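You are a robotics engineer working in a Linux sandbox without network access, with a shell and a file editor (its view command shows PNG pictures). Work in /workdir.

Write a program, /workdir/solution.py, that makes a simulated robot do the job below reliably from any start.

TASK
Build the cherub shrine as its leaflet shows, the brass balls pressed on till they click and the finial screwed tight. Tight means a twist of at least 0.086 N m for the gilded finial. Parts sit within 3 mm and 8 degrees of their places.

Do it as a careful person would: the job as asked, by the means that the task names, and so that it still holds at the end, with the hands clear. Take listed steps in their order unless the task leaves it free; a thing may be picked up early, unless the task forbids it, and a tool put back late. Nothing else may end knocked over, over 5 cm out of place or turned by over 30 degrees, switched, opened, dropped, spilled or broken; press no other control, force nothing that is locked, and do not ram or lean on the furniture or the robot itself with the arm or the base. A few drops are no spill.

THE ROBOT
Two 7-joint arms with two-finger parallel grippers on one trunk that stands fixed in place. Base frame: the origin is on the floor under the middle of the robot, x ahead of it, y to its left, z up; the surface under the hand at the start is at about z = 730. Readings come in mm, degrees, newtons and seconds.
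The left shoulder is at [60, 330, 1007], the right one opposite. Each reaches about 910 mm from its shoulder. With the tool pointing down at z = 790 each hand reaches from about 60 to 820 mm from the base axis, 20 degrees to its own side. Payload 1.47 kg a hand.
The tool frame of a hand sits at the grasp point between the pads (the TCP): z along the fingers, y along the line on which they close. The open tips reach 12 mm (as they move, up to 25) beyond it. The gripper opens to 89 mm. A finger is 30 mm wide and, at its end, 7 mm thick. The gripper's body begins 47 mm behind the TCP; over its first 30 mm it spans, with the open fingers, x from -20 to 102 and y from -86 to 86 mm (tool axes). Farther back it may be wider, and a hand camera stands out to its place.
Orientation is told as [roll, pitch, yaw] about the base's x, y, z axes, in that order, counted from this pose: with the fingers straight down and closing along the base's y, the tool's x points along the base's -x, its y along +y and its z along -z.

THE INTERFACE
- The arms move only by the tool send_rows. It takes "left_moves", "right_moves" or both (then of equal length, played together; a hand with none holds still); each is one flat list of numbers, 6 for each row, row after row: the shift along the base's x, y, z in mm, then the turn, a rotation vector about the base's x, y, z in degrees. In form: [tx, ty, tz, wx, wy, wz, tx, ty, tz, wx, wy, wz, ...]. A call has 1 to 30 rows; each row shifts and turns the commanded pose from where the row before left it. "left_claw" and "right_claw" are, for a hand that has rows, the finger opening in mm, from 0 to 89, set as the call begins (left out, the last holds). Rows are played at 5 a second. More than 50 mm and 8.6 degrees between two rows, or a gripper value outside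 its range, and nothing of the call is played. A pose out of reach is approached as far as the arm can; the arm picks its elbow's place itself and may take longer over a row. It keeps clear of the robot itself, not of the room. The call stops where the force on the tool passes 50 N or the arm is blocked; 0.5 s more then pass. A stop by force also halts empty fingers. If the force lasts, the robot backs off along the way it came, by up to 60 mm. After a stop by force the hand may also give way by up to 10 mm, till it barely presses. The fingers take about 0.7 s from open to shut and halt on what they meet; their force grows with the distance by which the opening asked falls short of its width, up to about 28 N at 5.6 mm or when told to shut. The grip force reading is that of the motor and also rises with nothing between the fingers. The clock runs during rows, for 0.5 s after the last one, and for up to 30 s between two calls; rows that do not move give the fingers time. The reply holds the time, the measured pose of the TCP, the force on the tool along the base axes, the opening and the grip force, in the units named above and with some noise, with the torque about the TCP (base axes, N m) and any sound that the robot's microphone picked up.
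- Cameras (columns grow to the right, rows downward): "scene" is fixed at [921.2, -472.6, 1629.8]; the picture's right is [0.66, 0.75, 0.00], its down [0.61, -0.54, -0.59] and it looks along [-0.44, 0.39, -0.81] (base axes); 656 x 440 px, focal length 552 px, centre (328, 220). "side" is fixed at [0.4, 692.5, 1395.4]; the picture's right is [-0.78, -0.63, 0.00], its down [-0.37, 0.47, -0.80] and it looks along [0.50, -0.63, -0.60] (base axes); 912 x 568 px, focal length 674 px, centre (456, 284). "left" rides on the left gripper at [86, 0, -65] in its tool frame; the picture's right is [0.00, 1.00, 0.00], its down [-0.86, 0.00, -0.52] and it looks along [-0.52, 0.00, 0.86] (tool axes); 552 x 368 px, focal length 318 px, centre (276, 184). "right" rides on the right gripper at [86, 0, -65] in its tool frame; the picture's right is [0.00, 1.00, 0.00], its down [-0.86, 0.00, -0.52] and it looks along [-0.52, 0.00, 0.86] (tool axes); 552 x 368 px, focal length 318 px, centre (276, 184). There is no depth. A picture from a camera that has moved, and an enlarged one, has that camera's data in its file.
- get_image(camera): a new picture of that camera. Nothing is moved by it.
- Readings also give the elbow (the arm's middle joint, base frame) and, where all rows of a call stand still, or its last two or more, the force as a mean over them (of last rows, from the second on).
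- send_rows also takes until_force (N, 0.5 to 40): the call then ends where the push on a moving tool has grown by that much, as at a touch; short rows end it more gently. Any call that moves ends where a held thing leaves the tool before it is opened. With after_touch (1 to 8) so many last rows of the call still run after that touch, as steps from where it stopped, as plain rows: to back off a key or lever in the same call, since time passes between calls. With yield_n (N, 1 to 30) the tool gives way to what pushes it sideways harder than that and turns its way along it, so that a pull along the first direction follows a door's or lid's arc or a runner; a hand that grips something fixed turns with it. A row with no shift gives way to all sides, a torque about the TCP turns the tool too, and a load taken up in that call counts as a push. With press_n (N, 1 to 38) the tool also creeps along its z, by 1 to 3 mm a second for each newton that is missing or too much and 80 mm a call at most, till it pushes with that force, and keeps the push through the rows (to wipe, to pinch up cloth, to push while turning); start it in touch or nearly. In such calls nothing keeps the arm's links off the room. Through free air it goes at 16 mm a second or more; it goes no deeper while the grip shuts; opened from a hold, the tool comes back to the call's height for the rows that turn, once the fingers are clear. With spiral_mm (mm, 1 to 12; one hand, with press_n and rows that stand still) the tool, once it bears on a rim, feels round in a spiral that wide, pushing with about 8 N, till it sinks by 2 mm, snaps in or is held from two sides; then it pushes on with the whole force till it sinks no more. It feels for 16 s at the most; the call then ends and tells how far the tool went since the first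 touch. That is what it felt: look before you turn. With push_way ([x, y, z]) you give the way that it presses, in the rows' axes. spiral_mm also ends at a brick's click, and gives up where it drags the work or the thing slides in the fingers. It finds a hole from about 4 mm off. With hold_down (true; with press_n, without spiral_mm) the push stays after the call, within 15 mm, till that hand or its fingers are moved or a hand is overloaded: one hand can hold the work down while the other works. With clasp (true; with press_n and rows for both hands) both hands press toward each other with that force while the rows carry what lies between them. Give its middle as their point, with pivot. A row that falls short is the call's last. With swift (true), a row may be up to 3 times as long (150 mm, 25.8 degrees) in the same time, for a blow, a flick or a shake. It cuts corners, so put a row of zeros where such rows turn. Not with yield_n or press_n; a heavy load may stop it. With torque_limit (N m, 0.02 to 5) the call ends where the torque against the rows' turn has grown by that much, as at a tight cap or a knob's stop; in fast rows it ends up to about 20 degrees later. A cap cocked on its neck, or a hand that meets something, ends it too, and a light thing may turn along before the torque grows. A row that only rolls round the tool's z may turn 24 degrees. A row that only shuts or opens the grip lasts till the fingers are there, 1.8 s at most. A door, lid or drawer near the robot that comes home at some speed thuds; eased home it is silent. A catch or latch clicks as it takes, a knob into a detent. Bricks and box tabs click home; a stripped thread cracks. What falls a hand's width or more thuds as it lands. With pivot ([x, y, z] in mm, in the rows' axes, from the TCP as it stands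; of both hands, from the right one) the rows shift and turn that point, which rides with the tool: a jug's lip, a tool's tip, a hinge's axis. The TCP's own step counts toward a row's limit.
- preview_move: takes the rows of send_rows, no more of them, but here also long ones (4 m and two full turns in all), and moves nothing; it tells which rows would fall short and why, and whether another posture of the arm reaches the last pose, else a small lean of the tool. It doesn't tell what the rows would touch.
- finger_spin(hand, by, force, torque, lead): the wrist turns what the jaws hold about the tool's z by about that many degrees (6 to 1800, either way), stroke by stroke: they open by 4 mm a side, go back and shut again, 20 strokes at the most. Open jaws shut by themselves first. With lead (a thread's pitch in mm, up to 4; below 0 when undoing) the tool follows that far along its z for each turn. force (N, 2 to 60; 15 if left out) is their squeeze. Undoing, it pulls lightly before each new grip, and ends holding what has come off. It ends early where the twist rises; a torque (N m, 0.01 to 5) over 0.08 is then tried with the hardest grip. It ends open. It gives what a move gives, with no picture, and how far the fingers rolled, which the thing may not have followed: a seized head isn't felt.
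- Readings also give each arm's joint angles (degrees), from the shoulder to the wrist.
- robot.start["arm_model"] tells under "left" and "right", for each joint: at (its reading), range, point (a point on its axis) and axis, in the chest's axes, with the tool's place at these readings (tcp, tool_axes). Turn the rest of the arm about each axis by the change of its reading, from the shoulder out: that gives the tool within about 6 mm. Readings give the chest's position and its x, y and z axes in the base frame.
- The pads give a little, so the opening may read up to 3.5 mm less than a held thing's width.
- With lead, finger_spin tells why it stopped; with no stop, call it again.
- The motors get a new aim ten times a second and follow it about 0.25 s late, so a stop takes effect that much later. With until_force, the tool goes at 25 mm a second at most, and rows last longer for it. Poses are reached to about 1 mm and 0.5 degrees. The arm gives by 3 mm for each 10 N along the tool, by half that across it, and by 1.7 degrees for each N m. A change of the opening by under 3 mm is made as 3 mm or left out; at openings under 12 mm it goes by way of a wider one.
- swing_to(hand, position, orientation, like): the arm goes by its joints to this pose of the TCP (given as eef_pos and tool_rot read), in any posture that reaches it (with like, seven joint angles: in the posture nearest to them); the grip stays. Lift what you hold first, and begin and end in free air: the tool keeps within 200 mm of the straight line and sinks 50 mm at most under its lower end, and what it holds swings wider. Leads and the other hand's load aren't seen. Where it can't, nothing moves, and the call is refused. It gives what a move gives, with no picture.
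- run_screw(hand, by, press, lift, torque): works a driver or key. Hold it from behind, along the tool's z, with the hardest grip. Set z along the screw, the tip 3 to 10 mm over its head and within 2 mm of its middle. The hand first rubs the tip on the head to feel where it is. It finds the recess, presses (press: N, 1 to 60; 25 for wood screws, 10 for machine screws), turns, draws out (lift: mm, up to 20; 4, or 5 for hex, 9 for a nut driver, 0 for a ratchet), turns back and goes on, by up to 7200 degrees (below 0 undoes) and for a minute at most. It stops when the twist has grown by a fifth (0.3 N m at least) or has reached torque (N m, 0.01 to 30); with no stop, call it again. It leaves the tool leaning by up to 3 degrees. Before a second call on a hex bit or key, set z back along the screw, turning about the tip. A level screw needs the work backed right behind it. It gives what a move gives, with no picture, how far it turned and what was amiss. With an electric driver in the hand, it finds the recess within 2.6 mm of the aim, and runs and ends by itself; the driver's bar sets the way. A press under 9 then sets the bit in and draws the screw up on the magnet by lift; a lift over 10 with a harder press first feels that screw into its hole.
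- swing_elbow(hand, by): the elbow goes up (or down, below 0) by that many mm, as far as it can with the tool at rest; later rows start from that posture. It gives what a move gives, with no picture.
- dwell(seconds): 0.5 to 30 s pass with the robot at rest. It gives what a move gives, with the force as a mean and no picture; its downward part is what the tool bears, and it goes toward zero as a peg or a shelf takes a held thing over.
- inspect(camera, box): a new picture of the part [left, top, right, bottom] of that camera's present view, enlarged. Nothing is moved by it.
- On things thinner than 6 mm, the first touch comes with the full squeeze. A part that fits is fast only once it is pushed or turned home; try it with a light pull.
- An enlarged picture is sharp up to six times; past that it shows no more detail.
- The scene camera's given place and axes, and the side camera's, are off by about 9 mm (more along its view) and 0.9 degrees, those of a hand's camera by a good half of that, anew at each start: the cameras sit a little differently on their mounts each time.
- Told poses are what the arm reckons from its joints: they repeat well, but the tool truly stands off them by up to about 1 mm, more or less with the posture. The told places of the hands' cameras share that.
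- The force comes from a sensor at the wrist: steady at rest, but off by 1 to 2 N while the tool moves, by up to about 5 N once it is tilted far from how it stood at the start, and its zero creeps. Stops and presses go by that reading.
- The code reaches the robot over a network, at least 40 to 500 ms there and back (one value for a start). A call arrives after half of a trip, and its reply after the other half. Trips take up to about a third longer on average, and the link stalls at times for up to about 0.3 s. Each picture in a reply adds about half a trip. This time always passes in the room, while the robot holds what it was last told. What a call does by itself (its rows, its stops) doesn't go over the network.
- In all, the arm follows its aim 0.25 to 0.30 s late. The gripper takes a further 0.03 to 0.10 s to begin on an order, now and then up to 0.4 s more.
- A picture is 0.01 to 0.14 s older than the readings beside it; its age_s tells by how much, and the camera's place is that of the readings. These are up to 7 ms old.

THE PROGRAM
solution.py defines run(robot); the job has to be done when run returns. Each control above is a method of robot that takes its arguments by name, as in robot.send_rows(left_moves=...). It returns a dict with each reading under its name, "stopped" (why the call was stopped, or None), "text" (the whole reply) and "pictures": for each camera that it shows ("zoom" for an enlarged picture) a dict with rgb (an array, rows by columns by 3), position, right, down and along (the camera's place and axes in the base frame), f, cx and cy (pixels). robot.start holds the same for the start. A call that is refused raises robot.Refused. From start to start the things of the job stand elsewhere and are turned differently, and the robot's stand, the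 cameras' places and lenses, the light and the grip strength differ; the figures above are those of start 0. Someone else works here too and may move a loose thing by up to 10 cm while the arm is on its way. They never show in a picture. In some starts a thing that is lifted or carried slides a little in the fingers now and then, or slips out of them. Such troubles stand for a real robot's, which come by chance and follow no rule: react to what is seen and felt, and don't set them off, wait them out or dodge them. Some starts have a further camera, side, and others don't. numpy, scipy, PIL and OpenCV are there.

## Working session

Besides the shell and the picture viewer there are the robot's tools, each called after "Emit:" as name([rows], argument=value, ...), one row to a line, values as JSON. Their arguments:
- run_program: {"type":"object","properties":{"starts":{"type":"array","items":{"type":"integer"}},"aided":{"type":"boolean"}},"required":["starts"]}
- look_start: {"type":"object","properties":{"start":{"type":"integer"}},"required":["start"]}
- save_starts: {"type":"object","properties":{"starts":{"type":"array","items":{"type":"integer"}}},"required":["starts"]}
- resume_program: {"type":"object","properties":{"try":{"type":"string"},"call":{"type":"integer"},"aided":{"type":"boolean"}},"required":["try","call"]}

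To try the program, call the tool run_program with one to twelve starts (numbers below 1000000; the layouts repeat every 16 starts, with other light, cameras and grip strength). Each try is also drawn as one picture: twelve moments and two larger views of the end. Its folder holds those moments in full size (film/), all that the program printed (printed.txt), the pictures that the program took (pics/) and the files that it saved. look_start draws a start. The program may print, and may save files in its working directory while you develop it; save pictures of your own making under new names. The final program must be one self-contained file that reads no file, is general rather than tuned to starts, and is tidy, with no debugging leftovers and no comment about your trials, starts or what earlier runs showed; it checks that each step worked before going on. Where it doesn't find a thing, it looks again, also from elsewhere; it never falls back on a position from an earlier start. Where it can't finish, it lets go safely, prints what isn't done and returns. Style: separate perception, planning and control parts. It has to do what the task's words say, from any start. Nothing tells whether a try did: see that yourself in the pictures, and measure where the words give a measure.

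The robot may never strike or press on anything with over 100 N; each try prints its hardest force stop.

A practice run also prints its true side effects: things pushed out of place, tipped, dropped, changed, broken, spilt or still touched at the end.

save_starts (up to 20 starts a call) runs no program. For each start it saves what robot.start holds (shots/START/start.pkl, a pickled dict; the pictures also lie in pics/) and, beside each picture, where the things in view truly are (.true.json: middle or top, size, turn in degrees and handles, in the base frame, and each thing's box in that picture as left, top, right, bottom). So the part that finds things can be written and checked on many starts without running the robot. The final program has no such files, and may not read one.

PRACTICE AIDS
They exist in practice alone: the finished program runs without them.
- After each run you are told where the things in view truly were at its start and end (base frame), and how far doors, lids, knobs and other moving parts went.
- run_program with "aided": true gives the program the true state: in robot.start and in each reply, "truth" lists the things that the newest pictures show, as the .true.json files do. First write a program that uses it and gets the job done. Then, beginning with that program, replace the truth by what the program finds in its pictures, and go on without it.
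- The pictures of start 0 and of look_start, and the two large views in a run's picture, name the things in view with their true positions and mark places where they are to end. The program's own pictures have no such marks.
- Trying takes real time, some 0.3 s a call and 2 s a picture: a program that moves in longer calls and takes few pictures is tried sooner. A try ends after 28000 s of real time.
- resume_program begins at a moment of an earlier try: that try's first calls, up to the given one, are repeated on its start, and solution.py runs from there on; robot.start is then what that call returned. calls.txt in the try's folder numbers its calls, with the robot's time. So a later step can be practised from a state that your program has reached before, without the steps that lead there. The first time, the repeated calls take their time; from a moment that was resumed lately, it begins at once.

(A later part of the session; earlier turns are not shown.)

```bash
cd /workdir; cat src/75_look.py src/70_hand.py
```

```text
# ---------------------------------------------------------------------------
# Control: getting about and looking for things
# ---------------------------------------------------------------------------

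QUARTERS = [(left, top, left + 288, top + 192) for top in (0, 176) for left in (0, 264)]
ROUND_THE_BOARD = [(-110, 120), (-110, 360), (130, 360), (110, 120),
                   (110, -120), (110, -330), (-110, -330), (-110, -120)]
ROUND_THE_TABLE = [(0, -240), (-100, -480), (130, -480), (200, -220), (0, 0), (-150, 0),
                   (200, 0), (200, 240), (0, 240), (0, 420)]
SURVEY_DISTANCES = (400, 330, 470)


class Workplace:
    """The two hands and what they know of the scene. One hand works at a time while the other rests."""

    def __init__(self, robot):
        link = Link(robot)
        self.hands = {hand.arm: hand for hand in (Hand(link, "left"), Hand(link, "right"))}
        self.scene, self.vain_hunts = None, 0

    def obstacles(self, hand):
        return self.scene.bodies() + robot_bodies(hand.arm, self.hands)

    def other(self, hand):
        return next(other for other in self.hands.values() if other is not hand)

    def travel(self, hand, goal):
        other, bodies = self.other(hand), self.obstacles(hand)
        if not other.resting:
            bodies += [other.arm.body(other.reading("joint angles")), *([other.part] if other.held else [])]
        poses = route(hand.arm, hand.reading("joint angles"), goal, load_balls(hand.gap, hand.held), bodies)
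        if poses is None:
            hand.arm.shun(goal)
            raise Setback(f"the {hand.side} arm has no clear way")
        for pose in poses:
            hand.swing(pose)

    def park(self, hand):
        if not hand.resting:
            self.travel(hand, hand.arm.rest)

    def go(self, hand, goal):
        self.park(self.other(hand))
        if length(hand.way_to(goal)) > 2:
            self.travel(hand, goal)
            hand.settle()

    def get_ready(self):
        """Calibrates the cameras on the fingers and finds the bench."""
        ahead, down = [], []
        for hand in self.hands.values():
            hand.swing(shift(400, 170 * hand.arm.outward, 1180) @ DOWN @ turn(y=-40))
        for hand in self.hands.values():
            shots = []
            for gap, box in ((60, (96, 128, 456, 368)), (25, (141, 188, 411, 368))):
                hand.set_gap(gap)
                shots.append((hand.view(box), hand.gap))
            hand.mount = camera_mount(shots)
            ahead.append(hand.view())
        for x, y, z in ((330, 170, 1180), (380, 260, 1230), (300, 120, 1250)):
            for hand in self.hands.values():
                hand.slide(shift(x, y * hand.arm.outward, z) @ DOWN, claw=15)
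                hand.settle()
                down.append(hand.view())
                hand.cast = down[-1].cast = colour_cast(down[-1])
            self.scene = find_bench(down, ahead)
            if self.scene:
                return
        raise Setback("the board and the leaflet aren't in sight")

    def look_at(self, point, distance, earlier=(), boxes=(None,)):
        options = {hand: viewpoint(arm, hand.reading("joint angles"), point, distance, hand_balls(WIDEST),
                                   self.obstacles(hand), earlier) for arm, hand in self.hands.items() if not hand.held}
        hand = min(options, key=lambda hand: options[hand][0] + 3 * hand.resting)
        cost, tool = options[hand]
        if np.isinf(cost):
            return []
        self.go(hand, tool)
        return [hand.view(box) for box in boxes]

    def look_round(self, point, distance, count=3):
        """Views of a point from different sides."""
        views = []
        for _ in range(count):
            views += self.look_at(point, distance, [view.eye for view in views])
        return views

    def show(self, hand):
        """The other hand's view of the part in a hand, told in the holder's frame."""
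        other = self.other(hand)
        holding, looking = showing(hand.arm, hand.reading("joint angles"), hand.held)
        self.go(hand, holding)
        other.set_gap(70)
        self.travel(other, looking)
        other.settle()
        view = other.close_up(np.r_[hand.part.corners, [transform(hand.tool, -20 * UP)]])
        return view.from_tool(inverse(hand.tool) @ view.pose)

    def survey(self, stations, distance):
        views = []
        for station in stations:
            views += self.look_at(transform(self.scene.board.pose, (*station, 0)), distance, boxes=QUARTERS)
        for view in views:
            view.doubt = 0.6
        self.scene.take_stock(views, self.scene.board.middle, 800)

    def search(self, thing, radius):
        """Forgets a thing and looks closely at what lies round its place."""
        if thing in self.scene.loose:
            self.scene.loose.remove(thing)
        centre = np.r_[thing.middle[:2], LEVELS[1] + 0.5 * thing.shape.radius]
        self.scene.take_stock(self.look_round(centre, 170 + 0.8 * radius + 1.5 * thing.shape.radius), centre, radius)

    def surplus(self):
        return self.scene.surplus([hand.held for hand in self.hands.values() if hand.held])

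    def review(self):
        """While parts are missing, looks closely at what may have been mistaken or passed over."""
        visited = []
        while -self.surplus() and len(visited) < 7:
            surplus = self.surplus()
            colours = {kind.colour for kind in -surplus}
            large = any(kind in LARGE for kind in -surplus)
            suspects = [thing for thing in self.scene.loose if thing.support < (0.7 if surplus[thing.kind] > 0 else 0.36)]
            suspects.sort(key=lambda thing: thing.support)
            suspects[2:2] = [doubt for doubt in self.scene.doubts
                             if doubt.kind.colour in colours or large and doubt.kind in LARGE][:3]
            suspects = [thing for thing in suspects if all(length(thing.middle - place) > 25 for place in visited)]
            if not suspects:
                break
            visited.append(suspects[0].middle)
            self.search(suspects[0], 50)

    def find_again(self, thing):
        """Finds a thing that has been moved or dropped."""
        if thing.kind is not PLINTH:
            self.search(thing, 170)
            self.review()
        elif not any(self.scene.find_shrine(self.look_round(thing.middle, distance)) for distance in (400, 480)):
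            raise Setback("the shrine is nowhere to be seen", thing)

    def hunt(self, kind):
        """Goes over the table till a part of a kind is known."""
        for stations in (ROUND_THE_BOARD, ROUND_THE_TABLE):
            self.survey(stations, SURVEY_DISTANCES[self.vain_hunts])
            self.review()
            if not -self.surplus():
                break
        if not any(thing.kind is kind for thing in (*self.scene.loose, *self.scene.shrine[:1])):
            self.vain_hunts += 1
            raise Setback(f"no {kind.name} is to be seen")
        self.vain_hunts = 0
# ---------------------------------------------------------------------------
# Control: one hand's moves, grip and camera
# ---------------------------------------------------------------------------

COMPLIANCE = np.array([0.15, 0.15, 0.28])


class Setback(Exception):
    """Something didn't go as planned. `lost` is a thing that has to be found again."""

    def __init__(self, message, lost=None):
        super().__init__(message)
        self.lost = lost


class Refusal(Setback):
    """The robot would not do what it was told."""


class Link:
    """The robot's controls, its newest readings and the sounds that it has heard."""

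    def __init__(self, robot):
        self.robot, self.readings, self.heard = robot, dict(robot.start), []

    def call(self, control, **arguments):
        try:
            reply = getattr(self.robot, control)(**arguments)
        except self.robot.Refused as refusal:
            raise Refusal(f"{control} was refused: {refusal}") from refusal
        self.readings.update(reply)
        if reply.get("heard"):
            self.heard.append(str(reply["heard"]))
        return reply


class Hand:
    """A gripper with its camera. `held` is the part in it, in the tool's frame, and `grasp` how it is held."""

    def __init__(self, link, side):
        self.link, self.side, self.arm = link, side, Arm(side, link.readings)
        self.lens = link.readings["pictures"][side]
        self.mount, self.cast, self.held, self.grasp = CAMERA, (0, 0), None, None

    def reading(self, name):
        return np.array(self.link.readings[f"{self.side}_{name}"], float)

    @property
    def tool(self):
        roll, pitch, yaw = self.reading("tool_rot")
        return shift(*self.reading("eef_pos")) @ turn(z=yaw) @ turn(y=pitch) @ turn(x=roll) @ DOWN

    @property
    def gap(self):
        return float(self.reading("finger_gap"))

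    @property
    def resting(self):
        return length(self.way_to(self.arm.rest)) < 10

    @property
    def part(self):
        """The part in the hand, where it is now."""
        return self.held.at(self.tool @ self.held.pose)

    def _move(self, control, **arguments):
        reply = self.link.call(control, **arguments)
        if self.held and ("left the tool" in (reply["stopped"] or "") or self.gap < 0.4 * self.grasp.width):
            part, self.held = self.part, None
            self.settle()
            if self.gap > 1.5:  # The closing fingers have caught it by another part of it.
                self.lower(60, 2)
                self.let_go()
            raise Setback(f"the {part.kind.name} slipped out of the fingers", part)
        return reply

    def play(self, rows, claw=None, **options):
        options[f"{self.side}_moves"] = np.ravel(rows).round(3).tolist()
        if claw is not None:
            options[f"{self.side}_claw"] = float(claw)
        return self._move("send_rows", **options)

    def set_gap(self, opening):
        if abs(opening - self.gap) > 2:
            self.play(np.zeros((2, 6)), opening)

    def way_to(self, goal):
        return np.r_[(goal - self.tool)[:3, 3], turn_between(self.tool, goal)]

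    def slide(self, *goals, pace=15.0, **options):
        """Goes straight from pose to pose, by about `pace` mm a row."""
        poses = [self.tool, *goals]
        ways = [np.r_[(end - start)[:3, 3], turn_between(start, end)] for start, end in zip(poses, poses[1:])]
        counts = np.array([max(length(way[:3]) / pace, length(way[3:]) / 5) for way in ways])
        counts = (counts * min(1, (30 - len(ways)) / (counts.sum() + 1e-9))).astype(int) + 1
        return self.play(np.repeat(ways / counts[:, None], counts, 0), **options)

    def must_be_at(self, tool, lost=None):
        if length(self.way_to(tool)[:3]) > 3:
            self.arm.shun(tool)
            raise Setback(f"the {self.side} hand was held up", lost)

    def align(self, tool):
        """Edges toward a pose till the held part's foot is within its play of it."""
        foot = self.held.foot
        self.slide(tool, pace=6)
        for _ in range(7):
            if length((transform(tool, foot) - transform(self.tool, foot))[:, :2]).max() < self.held.kind.play:
                break
            self.play([0.6 * self.way_to(tool)])
        self.must_be_at(tool)

    def lower(self, depth, force):
        """Goes straight down, slowly where it begins and ends, and stops at a touch."""
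        count = int(min(depth, 12 + (depth - 12) / 3)) + 1
        from_end = np.minimum(np.arange(count), np.arange(count)[::-1])
        sizes = np.clip(from_end - 4, 1, 4)
        return self.play(np.outer(sizes / sizes.sum(), (0, 0, -depth, 0, 0, 0)), until_force=force)

    def push_down(self, force, rows=8, give=1.5):
        """Presses down, giving way to the sides so that the push stays straight."""
        self.play(np.zeros((rows, 6)), press_n=force, push_way=[0, 0, -1], yield_n=give)

    def ease(self, free_force):
        """Gives way till the hand bears no more than it did in free air."""
        for _ in range(2):
            push = self.reading("force") - free_force
            if length(push) > 4:
                self.play([[*push * COMPLIANCE, 0, 0, 0]])

    def let_go(self):
        self.held = None
        self.set_gap(self.grasp.opening)

    def beside(self, tool, back=0.0, up=0.0):
        """A pose behind or above another, as far as the arm reaches."""
        pose = shift(z=up) @ tool @ shift(z=-back)
        return self.arm.within_reach(pose[None])[0]

    def back_off(self):
        tool = self.tool
        self.slide(tool @ shift(z=-10), self.beside(tool, back=30), self.beside(tool, back=STANDOFF))

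    def _swing(self, tool, posture):
        angles = Rotation.from_matrix((tool @ DOWN)[:3, :3]).as_euler("xyz", degrees=True)
        reply = self._move("swing_to", hand=self.side, position=tool[:3, 3].tolist(),
                           orientation=angles.tolist(), like=posture.tolist())
        if length(self.way_to(tool)) > 8:
            self.arm.shun(tool)
            raise Setback(f"the {self.side} arm fell short: {reply['stopped']}")

    def swing(self, goal):
        """Goes to a pose by the joints; if that is refused, feels its way along the same path by rows."""
        start, end = self.reading("joint angles"), self.arm.postures(goal[None])[0][0]
        with suppress(Refusal):
            self._swing(goal, end)
            return
        postures = np.linspace(start, end, int(abs(end - start).max() / 12) + 2)[1:]
        for posture, tool in zip(postures, [*self.arm.tools(postures)[:-1], goal]):
            self.slide(tool, pace=5, until_force=8)
            if length(self.way_to(tool)) > 8:
                self.arm.shun(goal)
                raise Setback(f"the {self.side} arm finds no way")
            with suppress(Refusal):
                self._swing(tool, posture)  # Brings the elbow back to where it was planned.

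    def settle(self):
        self._move("dwell", seconds=0.5)

    def picture(self, box=None):
        if box is None:
            return self.link.call("get_image", camera=self.side)["pictures"][self.side]
        return self.link.call("inspect", camera=self.side, box=[float(edge) for edge in box])["pictures"]["zoom"]

    def view(self, box=None):
        picture, tool = self.picture(box), self.tool
        axes = np.column_stack([picture[axis] for axis in ("right", "down", "along")])
        tool[:3, :3] = Rotation.from_matrix(axes @ CAMERA[:3, :3].T).as_matrix()
        return self.view_at(tool, picture)

    def view_at(self, tool, picture):
        hiders = fingers(self.gap, tool) + ([self.held.at(tool @ self.held.pose)] if self.held else [])
        return View(picture, tool @ self.mount, hiders, cast=self.cast)

    def close_up(self, points, margin=25):
        return self.view(self.box_around(points, margin))

    def box_around(self, points, margin):
        """The part of the camera's view, shaped like the whole, that shows points with a margin in pixels."""
        pixels = View(self.lens, self.tool @ self.mount).project(points)
        whole = np.array(self.lens["rgb"].shape[1::-1])
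        low, high = np.clip([pixels.min(0) - margin, pixels.max(0) + margin], 0, whole)
        size = whole * np.clip(((high - low) / whole).max(), 1 / 5, 1)
        corner = np.clip((low + high - size) / 2, 0, whole - size)
        return np.r_[corner, corner + size]
```

```bash
cd /workdir; cat src/35_find.py src/40_scene.py
```

```text
# ---------------------------------------------------------------------------
# Perception: finding things by their colour and outline
# ---------------------------------------------------------------------------

TABLE_HUE = np.array([-0.245, -0.2])
COLOURS = ("table", "board", "brass", "red", "white", "dark", "gilded", "print")


def hues_of(view):
    """How red, how yellow and how bright each pixel is, as logarithms."""
    red, green, blue = cv2.split(np.log(cv2.GaussianBlur(view.rgb.astype(np.float32), (0, 0), 1) + 8))
    return red - green, (red + green) / 2 - blue, np.maximum(red, green)


def colour_cast(view):
    """The board's hue in a picture that shows much of it and of the table."""
    bins = np.linspace(-0.6, 0.8, 141)
    counts = ndimage.gaussian_filter(np.histogram2d(*map(np.ravel, hues_of(view)[:2]), bins)[0], 1.5)
    paired = counts * ndimage.shift(counts, -100 * TABLE_HUE, order=1)
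    return bins[list(np.unravel_index(paired.argmax(), paired.shape))] + 0.005


@lru_cache(maxsize=64)
def colours_of(view):
    """For each pixel, one bit for each of the COLOURS that it has."""
    red, yellow, bright = hues_of(view)
    red, yellow = red - view.cast[0], yellow - view.cast[1]
    green, tan = red < -0.18, np.hypot(red, yellow) < 0.05
    ground = (bright + 0.2 * green)[green | tan]
    bright = bright - (np.percentile(ground[::9], 70) if len(ground) > 5000 else np.percentile(bright, 97))
    table, board = green & (bright > -1), tan & (bright > -0.7)
    cog = (red > 0.12) & (red > 0.55 * yellow)
    brass = (yellow > 0.15 - 0.2 * np.minimum(bright, 0)) & ~cog
    white = (yellow < -0.045) & (bright > -0.25) & ~green
    dark = ((bright < -0.65) | (yellow < -0.17) & (bright < -0.25)) & ~(table | brass | cog)
    glare = (bright > 0.15) & ~(white | green)
    masks = (table, board, brass, cog | glare & ~brass, white, dark, dark | brass | glare, ~(table | board))
    return sum(mask.astype(np.uint8) << bit for bit, mask in enumerate(masks))


class Carving:
    """For the points of a grid over the table: in what share of the views each has a colour.

    Views in which a known body covers the point are left out.
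    """

    def __init__(self, views, bodies, low, high, cell):
        self.views, self.low, self.cell = views, np.array(low, float), cell
        self.size = tuple(int(cells) + 1 for cells in (high - self.low) / cell)
        self.grid = self.low + cell * np.dstack(np.meshgrid(*map(np.arange, self.size)))
        self._images = [cv2.merge([colours_of(view), self._cover(view, bodies)]) for view in views]
        self._layers = {}

    @staticmethod
    def _cover(view, bodies):
        """For each pixel, up to which height over the table a known body hides things."""
        cover = np.zeros(view.rgb.shape[:2], np.uint8)
        hulls = [transform(body.pose, hull) for body in (*bodies, *view.hiders) for hull in body.shape.hulls]
        for hull in sorted(hulls, key=lambda hull: hull[:, 2].max()):
            outline = cv2.convexHull(np.clip(view.project(hull), -9000, 9000).astype(np.int32))
            height = float(np.clip(hull[:, 2].max() - TABLE_HEIGHT, 0, 255))
            cv2.fillConvexPoly(cover, outline, height)
            cv2.polylines(cover, [outline], True, height, 4)
        return cover

    def layer(self, colour, z):
        height = round((z - TABLE_HEIGHT) / (1.5 * self.cell)) * 1.5 * self.cell
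        if (colour, height) not in self._layers:
            hits, seen = np.zeros((2, *self.size[::-1]), np.uint8)
            plane = np.array([(self.cell, 0, self.low[0]), (0, self.cell, self.low[1]),
                              (0, 0, TABLE_HEIGHT + height), (0, 0, 1)])
            for view, image in zip(self.views, self._images):
                lens = np.c_[view.focal * np.eye(3, 2), (*view.centre, 1)]
                colours, cover = cv2.split(cv2.warpPerspective(
                    image, lens @ inverse(view.pose)[:3] @ plane, self.size,
                    flags=cv2.INTER_NEAREST | cv2.WARP_INVERSE_MAP, borderValue=(0, 255)))
                free = cover <= int(np.clip(height - 2, 0, 254))
                seen += free
                hits += free & (colours >> COLOURS.index(colour))
            self._layers[colour, height] = (hits / (seen + np.float32(0.2))).astype(np.float16)
        return self._layers[colour, height]

    def share(self, colour, places, offsets):
        """For each place, the mean share of a colour at offsets from it (their z is absolute)."""
        cells = np.rint((places + offsets[:, None, :2] - self.low) / self.cell).astype(int)
        cells = np.clip(cells, 0, np.subtract(self.size, 1)) @ (1, self.size[0])
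        return np.mean([self.layer(colour, z).take(row) for z, row in zip(offsets[:, 2], cells)], axis=0)


def resting(kind, rest):
    """The pose of a part that rests on the plane z = 0, its middle over the origin."""
    body = Body(kind.shape, turn(*rest))
    return shift(*-body.middle[:2], -body.corners[:, 2].min()) @ body.pose


@lru_cache(maxsize=None)
def template(kind, rest):
    """Points on top of a resting part, near its outline, and points in the air just beside it."""
    body = Body(kind.shape, resting(kind, rest))
    high = body.bounds[1]
    step = 0.7 * (high[0] * high[1]) ** 0.25
    places = np.dstack(np.meshgrid(*[np.arange(-count, count + 1) * step for count in high[:2] // step + 3]))
    points = np.c_[places.reshape(-1, 2), np.full(places.size // 2, high[2])]
    falling = np.arange(len(points))
    while len(falling):
        room = body.distance(points[falling])
        points[falling, 2] -= np.maximum(room, 0) + 0.5
        falling = falling[(room > 0) & (points[falling, 2] > 0)]
    tops = points[:, 2].reshape(places.shape[:2])
    away, nearest = ndimage.distance_transform_edt(tops <= 0, return_indices=True)
    within = ndimage.distance_transform_edt(tops > 0)
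    points = np.dstack([places, tops[tuple(nearest)]])
    return [np.random.default_rng(0).permutation(points[(depth > 0) & (depth < most)])[:70]
            for depth, most in ((within, 3), (away, 2))]


def distance_to(bodies, points):
    return np.min([body.distance(points, 30) for body in bodies], axis=0, initial=np.inf)


def proposals(carving, kind, levels, allowed, yaws, least=0.28):
    """Poses at which a part would account for the colours seen, with scores up to 1.

    `allowed` tells for points on a level whether the part could rest there.
    """
    found = []
    for rest, level in itertools.product(kind.rests, levels):
        on, beside = template(kind, rest)
        patch = int(np.ptp(on[:, :2], axis=0).mean() * 0.7 / carving.cell) | 1
        shares = carving.layer(kind.colour, level + np.median(on[:, 2])).astype(np.float32)
        places = carving.grid[cv2.blur(shares, (patch, patch)) > 0.3]
        places = places[allowed(np.c_[places, np.full(len(places), level)])]
        if not len(places):
            continue
        for yaw in [0] if kind.round and rest in (STANDING, UPENDED) else yaws:
            pose = shift(z=level) @ turn(z=yaw)
            scores = (carving.share(kind.colour, places, transform(pose, on))
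                      - 0.8 * carving.share(kind.colour, places, transform(pose, beside)))
            while scores.max() > least:
                place = places[scores.argmax()]
                found.append((scores.max(), Thing(kind.shape, shift(*place) @ pose @ resting(kind, rest), kind)))
                scores[length(places - place) < kind.shape.radius] = 0
    return found


@dataclass(eq=False)
class Thing(Body):
    """A body of a known kind, and how well the pictures bore it out."""

    kind: Kind
    support: float = 1.0

    def at(self, pose):
        return replace(self, pose=pose)

    @property
    def foot(self):
        """The corners of its underside."""
        return self.corners[self.shape.corners[:, 2] < 0.1]

    def angle_to(self, pose):
        """By how much it is turned from a pose, as far as that can be told."""
        if not self.kind.round:
            return length(turn_between(self.pose, pose))
        angle = angle_between(self.pose[:3, 2], pose[:3, 2])
        return min(angle, 180 - angle) if self.kind.reversible else angle

    def reversed(self):
        """The same thing the other way round, in which it is most easily mistaken."""
        axis = self.pose[:3, 0] if self.kind.round and abs(self.pose[2, 2]) > 0.9 else UP
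        return self.at(turned(self.pose, 180 * axis, self.middle))

    def overlaps(self, other):
        """Whether both are small parts and take up much the same room."""
        small = self.kind in SMALL and isinstance(other, Thing) and other.kind in SMALL
        return small and other.distance(self.middle[None])[0] < 4 or small and length(self.middle - other.middle) < 12

    def is_like(self, other):
        swing = np.radians(self.angle_to(other.pose)) * self.shape.radius
        return self.kind is other.kind and max(swing, length(self.middle - other.middle)) < 10


def best_views(body, views, hiders, count):
    """The views that show most of a body, from different places."""
    points = body.corners[::len(body.shape.corners) // 40 + 1]
    points = body.middle + 0.8 * (points - body.middle)
    shares = [view.visible(points, hiders).mean() for view in views]
    ranked = sorted(zip(shares, views), key=lambda pair: -pair[0] ** 2 / pair[1].pixel_size(body.middle))
    return [view for share, view in ranked if share > 0.1][:count]


def recognise(guesses, views, hiders, reach):
    """Fits each guess and gives the one that the edges bear out best, with its fit."""
    def fitted(thing, reach, views):
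        swivel = np.degrees(reach / thing.shape.radius)
        lean = 0 if abs(thing.pose[2, 2]) > 0.999 else swivel / 2
        result = fit(thing, views, [reach, reach, 0.3, lean, lean, swivel], reach, hiders, count=160)
        return replace(thing, pose=result.pose, support=result.support), result

    guesses = [*guesses, *[guess.at(guess.pose @ turn(z=TOOTH / 2)) for guess in guesses if guess.kind is COG]]
    rough = sorted((fitted(guess, reach, views[:3]) for guess in guesses), key=lambda pair: -pair[1].evidence)
    return max((fitted(thing, 0.7 * reach, views) for thing, _ in rough[:3]), key=lambda pair: pair[1].evidence)


def find(proposed, views, bodies, reach, most=np.inf, rejected=None):
    """Tries proposals against the pictures' edges, the likeliest first, and gives the things found.

    What the edges don't bear out is added to `rejected`.
    """
    proposed = sorted(proposed, key=lambda pair: -pair[0])
    things = []
    while proposed and len(things) < most:
        top, first = proposed[0]
        here = [length((thing.middle - first.middle)[:2]) < 0.7 * first.shape.radius for _, thing in proposed]
        guesses = []
        for score, thing in itertools.compress(proposed, here):
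            if score > 0.7 * top and not any(map(thing.is_like, guesses)):
                guesses.append(thing)
        proposed = [pair for pair, near in zip(proposed, here) if not near]
        hiders = [*bodies, *things]
        shown = best_views(first, views, hiders, 3 if first.shape.radius < 60 else 6)
        thing, result = recognise(guesses, shown, hiders, reach)
        if any(map(thing.overlaps, hiders)):
            continue
        if result.support > max(0.25, 0.78 - top) and result.extent > 4 * thing.shape.radius:
            things.append(thing)
            room = thing.distance(np.reshape([other.middle for _, other in proposed], (-1, 3)))
            proposed = list(itertools.compress(proposed, room > 7))
        elif rejected is not None:
            rejected.append(first)
    return things
# ---------------------------------------------------------------------------
# Perception: what stands where
# ---------------------------------------------------------------------------

LEVELS = (TABLE_HEIGHT, TABLE_HEIGHT + BOARD_THICKNESS)


def camera_mount(shots):
    """Where a hand's camera truly sits on it, from pictures of its fingers at known gaps."""
    poses, weights = [], []
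    for view, gap in shots:
        body = jaws(gap)
        for reach in (5, 2, 0.4):
            result = fit(body, [view.from_tool(CAMERA)], [3, 3, 3, 0.6, 0.6, 0.6], reach, count=700)
            body.pose = result.pose
        poses.append(np.r_[result.pose[:3, 3], turn_between(np.eye(4), result.pose)])
        weights.append(result.support ** 4)
    mean = np.average(poses, 0, weights)
    return inverse(shift(*mean[:3]) @ turn(*mean[3:])) @ CAMERA


def find_bench(down, ahead):
    """The scene with its board and its leaflet, from views down and ahead; None if they don't show both."""
    carving = Carving(down, [], (100, -800), (1300, 800), 8)
    boards = proposals(carving, BOARD, LEVELS[:1], lambda points: points[:, 0] < 900, range(-20, 21, 4))
    for board in find(boards, down, [], 8, most=1):
        def behind(points):
            return (abs(transform(inverse(board.pose), points)[:, :2] - (300, 0)) < (110, 300)).all(1)

        leaflets = proposals(carving, LEAFLET, LEVELS[:1], behind, range(-120, -59, 4), least=0.15)
        for leaflet in find(leaflets, down + ahead, [], 6, most=1):
            return Scene(board, leaflet)
    return None


def edge_on(held, gap):
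    """Whether a part is flat and held by its faces, so that the hand's own camera sees just its edge."""
    return held.kind in FLAT and gap < 10


def fit_held(held, view, gap, reach, inward=0.06):
    """A part's pose between the fingers, from the hand's own view in the tool's frame.

    It may have slid by about `reach` across the fingers and by about `inward` along them.
    If it is seen edge-on, only its lean can be told.
    """
    lean = 2.5 if held.kind is CASE or held.kind is DECK and gap < 40 else 0.3
    slack = [0, 0.3, 0, lean, 0, 0] if edge_on(held, gap) else [reach, 0.3, inward, lean, reach, lean]
    return fit(held, [view], slack, reach, pivot=None if held.kind is BALL else pad_middle(gap), count=400)


def fit_face(held, view, gap):
    """A flat part's pose between the fingers, from a view of its face that shows them too."""
    hand = fit(jaws(gap), [view], [1.5, 1.5, 1.5, 0.3, 0.3, 0.3], 3, [held], count=700)
    view = view.from_tool(inverse(hand.pose) @ view.pose, fingers(gap))
    fits = [fit(held.at(shift(z=slide) @ held.pose), [view], [6, 0, 6, 0, 8, 0], reach, pivot=pad_middle(gap))
            for slide, reach in ((0, 2), (0, 6), (0, 12), (8, 5), (16, 5))]
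    return max(fits, key=lambda result: result.support)


class Scene:
    """The bench, the loose parts, and the shrine: its plinth and the parts seated so far.

    `doubts` are places where something was seen but not recognised.
    """

    def __init__(self, board, leaflet):
        self.board, self.leaflet = board, leaflet
        self.table, self.stands, self.wall = (Body(shape, board.pose) for shape in (TABLE, STANDS, WALL))
        self.loose, self.shrine, self.doubts = [], [], []

    def bodies(self, without=()):
        bodies = (self.table, self.board, self.stands, self.wall, self.leaflet, *self.shrine, *self.loose)
        return [body for body in bodies if body not in without]

    def hiders(self, without=()):
        return self.bodies((self.table, self.wall, *without))

    def seat(self, step, like=None):
        """The step's part as it is to sit on the shrine; a round one is turned `like` a given part."""
        host = step.host if step.host < len(self.shrine) else 0
        pose = self.shrine[host].pose @ inverse(STEPS[host].seat) @ step.seat
        if like and step.kind.round:
            pose = pose @ turn(z=yaw_of(like.pose) - yaw_of(pose))
        return Thing(step.kind.shape, pose, step.kind)

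    def target(self, step):
        """The step's part as it is to be let go."""
        seat = self.seat(step)
        return seat.at(shift(z=step.drop) @ seat.pose)

    def sunk(self, thing):
        """How far a part has to be lifted before it is free to move sideways."""
        seats = [self.seat(step) for step in STEPS[len(self.shrine):] if step.kind is thing.kind]
        at_seat = any(length((seat.middle - thing.middle)[:2]) < 10 for seat in seats)
        return thing.kind.engagement if at_seat else STAND_DEPTH

    def surplus(self, held=()):
        """For each kind, how many more of it are known than the steps to come need."""
        counts = Counter(thing.kind for thing in (*self.loose, *held))
        counts.subtract(step.kind for step in STEPS[len(self.shrine):])
        return counts

    def move_host(self, host, pose):
        """Gives a part of the shrine a new pose and takes along what it carries."""
        motion = pose @ inverse(self.shrine[host].pose)
        self.shrine = [part.at(motion @ part.pose) if host in (0, number, STEPS[number].host) else part
                       for number, part in enumerate(self.shrine)]

    def follow_host(self, host, views, reaches):
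        """Fits a part of the shrine anew and tells whether it is there."""
        thing = self.shrine[host]
        fits = [fit(thing, views, [reach, reach, 0, 0, 0, reach / 2], reach, self.hiders([thing]), count=500)
                for reach in reaches]
        best = max(fits, key=lambda result: result.support)
        if best.support > 0.3:
            self.move_host(host, best.pose)
        return best.support > 0.3

    def glance_at(self, seat, view):
        """A part as it sits, if one view leaves no doubt that it is in its seat."""
        result = fit(seat, [view], [1, 1, 0, 0, 0, 1], 1.5, self.hiders())
        part = seat.at(result.pose)
        return part if result.support > 0.45 and length(part.middle - seat.middle) < 2 else None

    def examine(self, seat, views):
        """A part as views from several sides show it, in its seat or stuck above it."""
        hiders, engagement = self.hiders(), seat.kind.engagement
        home, *stuck = (fit(seat.at(shift(z=share * engagement) @ seat.pose), views, [reach] * 6, reach, hiders)
                        for share, reach in ((0, 1.5), (0, 4), (0.5, 4), (1, 4)))
        stuck = [result for result in stuck if seat.at(result.pose).middle[2] > seat.middle[2] - 1]
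        best = max([home, *stuck], key=lambda result: result.support + 0.08 * (result is home))
        return replace(seat, pose=best.pose, support=best.support)

    def find_shrine(self, views):
        """Finds the shrine again after it has been moved and tells whether that worked."""
        plinth = self.shrine[0]
        whole = Kind("shrine", "gilded", joined([part.at(inverse(plinth.pose) @ part.pose) for part in self.shrine]))
        carving = Carving(views, [self.leaflet, *self.loose], plinth.middle[:2] - 260, plinth.middle[:2] + 260, 4)
        proposed = proposals(carving, whole, LEVELS[1:], lambda points: length(points - plinth.middle) < 150,
                             yaw_of(plinth.pose) + np.arange(-48, 49, 6), least=0.2)
        proposed.append((0.4, Thing(whole.shape, plinth.pose, whole)))
        found = find(proposed, views, self.hiders(self.shrine), 5, most=1)
        if found:
            self.move_host(0, found[0].pose)
        return bool(found)

    def is_gone(self, thing, views):
        hiders = self.hiders([thing])
        _, result = recognise([thing], best_views(thing, views, hiders, 3), hiders, 2)
        return result.extent > 4 * thing.shape.radius and result.support < 0.22

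    def take_stock(self, views, centre, radius):
        """Within a radius of a point: forgets the loose parts that are gone and finds those not yet known."""
        def within(points):
            return length((points - centre)[..., :2]) < radius

        def allowed(points):
            return (within(points) & (distance_to(floors, points - 2 * UP) < 4) & (self.wall.distance(points) > 40)
                    & (distance_to(self.hiders([self.stands]), points + 4 * UP) > -2.5))

        self.loose = [thing for thing in self.loose if not (within(thing.middle) and self.is_gone(thing, views))]
        self.doubts = [doubt for doubt in self.doubts if not within(doubt.middle)]
        for kind, pose in IN_STANDS:
            guess = Thing(kind.shape, self.board.pose @ pose, kind)
            if within(guess.middle) and self.surplus()[kind] < 0 and not any(map(guess.is_like, self.loose)):
                self.loose += find([(0.38, guess)], views, self.hiders(), 4)
        floors = [self.table, self.board, *[part for part in (*self.shrine, *self.loose) if part.kind in FLOORS]]
        levels = LEVELS + tuple(part.pose[2, 3] + height for part in floors[2:] for height in FLOORS[part.kind])
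        low, high = self.table.bounds
        low, high = np.maximum(low - 80, centre - radius - 120)[:2], np.minimum(high + 80, centre + radius + 120)[:2]
        for kinds, cell, turns in ((LARGE, 4, 10), (SMALL, 2, 20)):
            surplus = self.surplus()
            kinds = [kind for kind in kinds if surplus[kind] < 0 or kind.colour == "brass" and kind in surplus]
            carving = Carving(views, [self.leaflet, *self.shrine, *self.loose], low, high, cell)
            proposed = [pair for kind in kinds
                        for pair in proposals(carving, kind, levels, allowed, range(0, 360, turns))]
            self.loose += find(proposed, views, self.hiders(), 1.25 * cell, rejected=self.doubts)
        self.doubts = [doubt for doubt in self.doubts if self.table.distance(doubt.middle[None] - 200 * UP)[0] < -40]
        plinths = [thing for thing in self.loose if thing.kind is PLINTH]
        if plinths:
            self.shrine = [max(plinths, key=lambda thing: thing.support)]
            self.loose = [thing for thing in self.loose if thing not in plinths]
```

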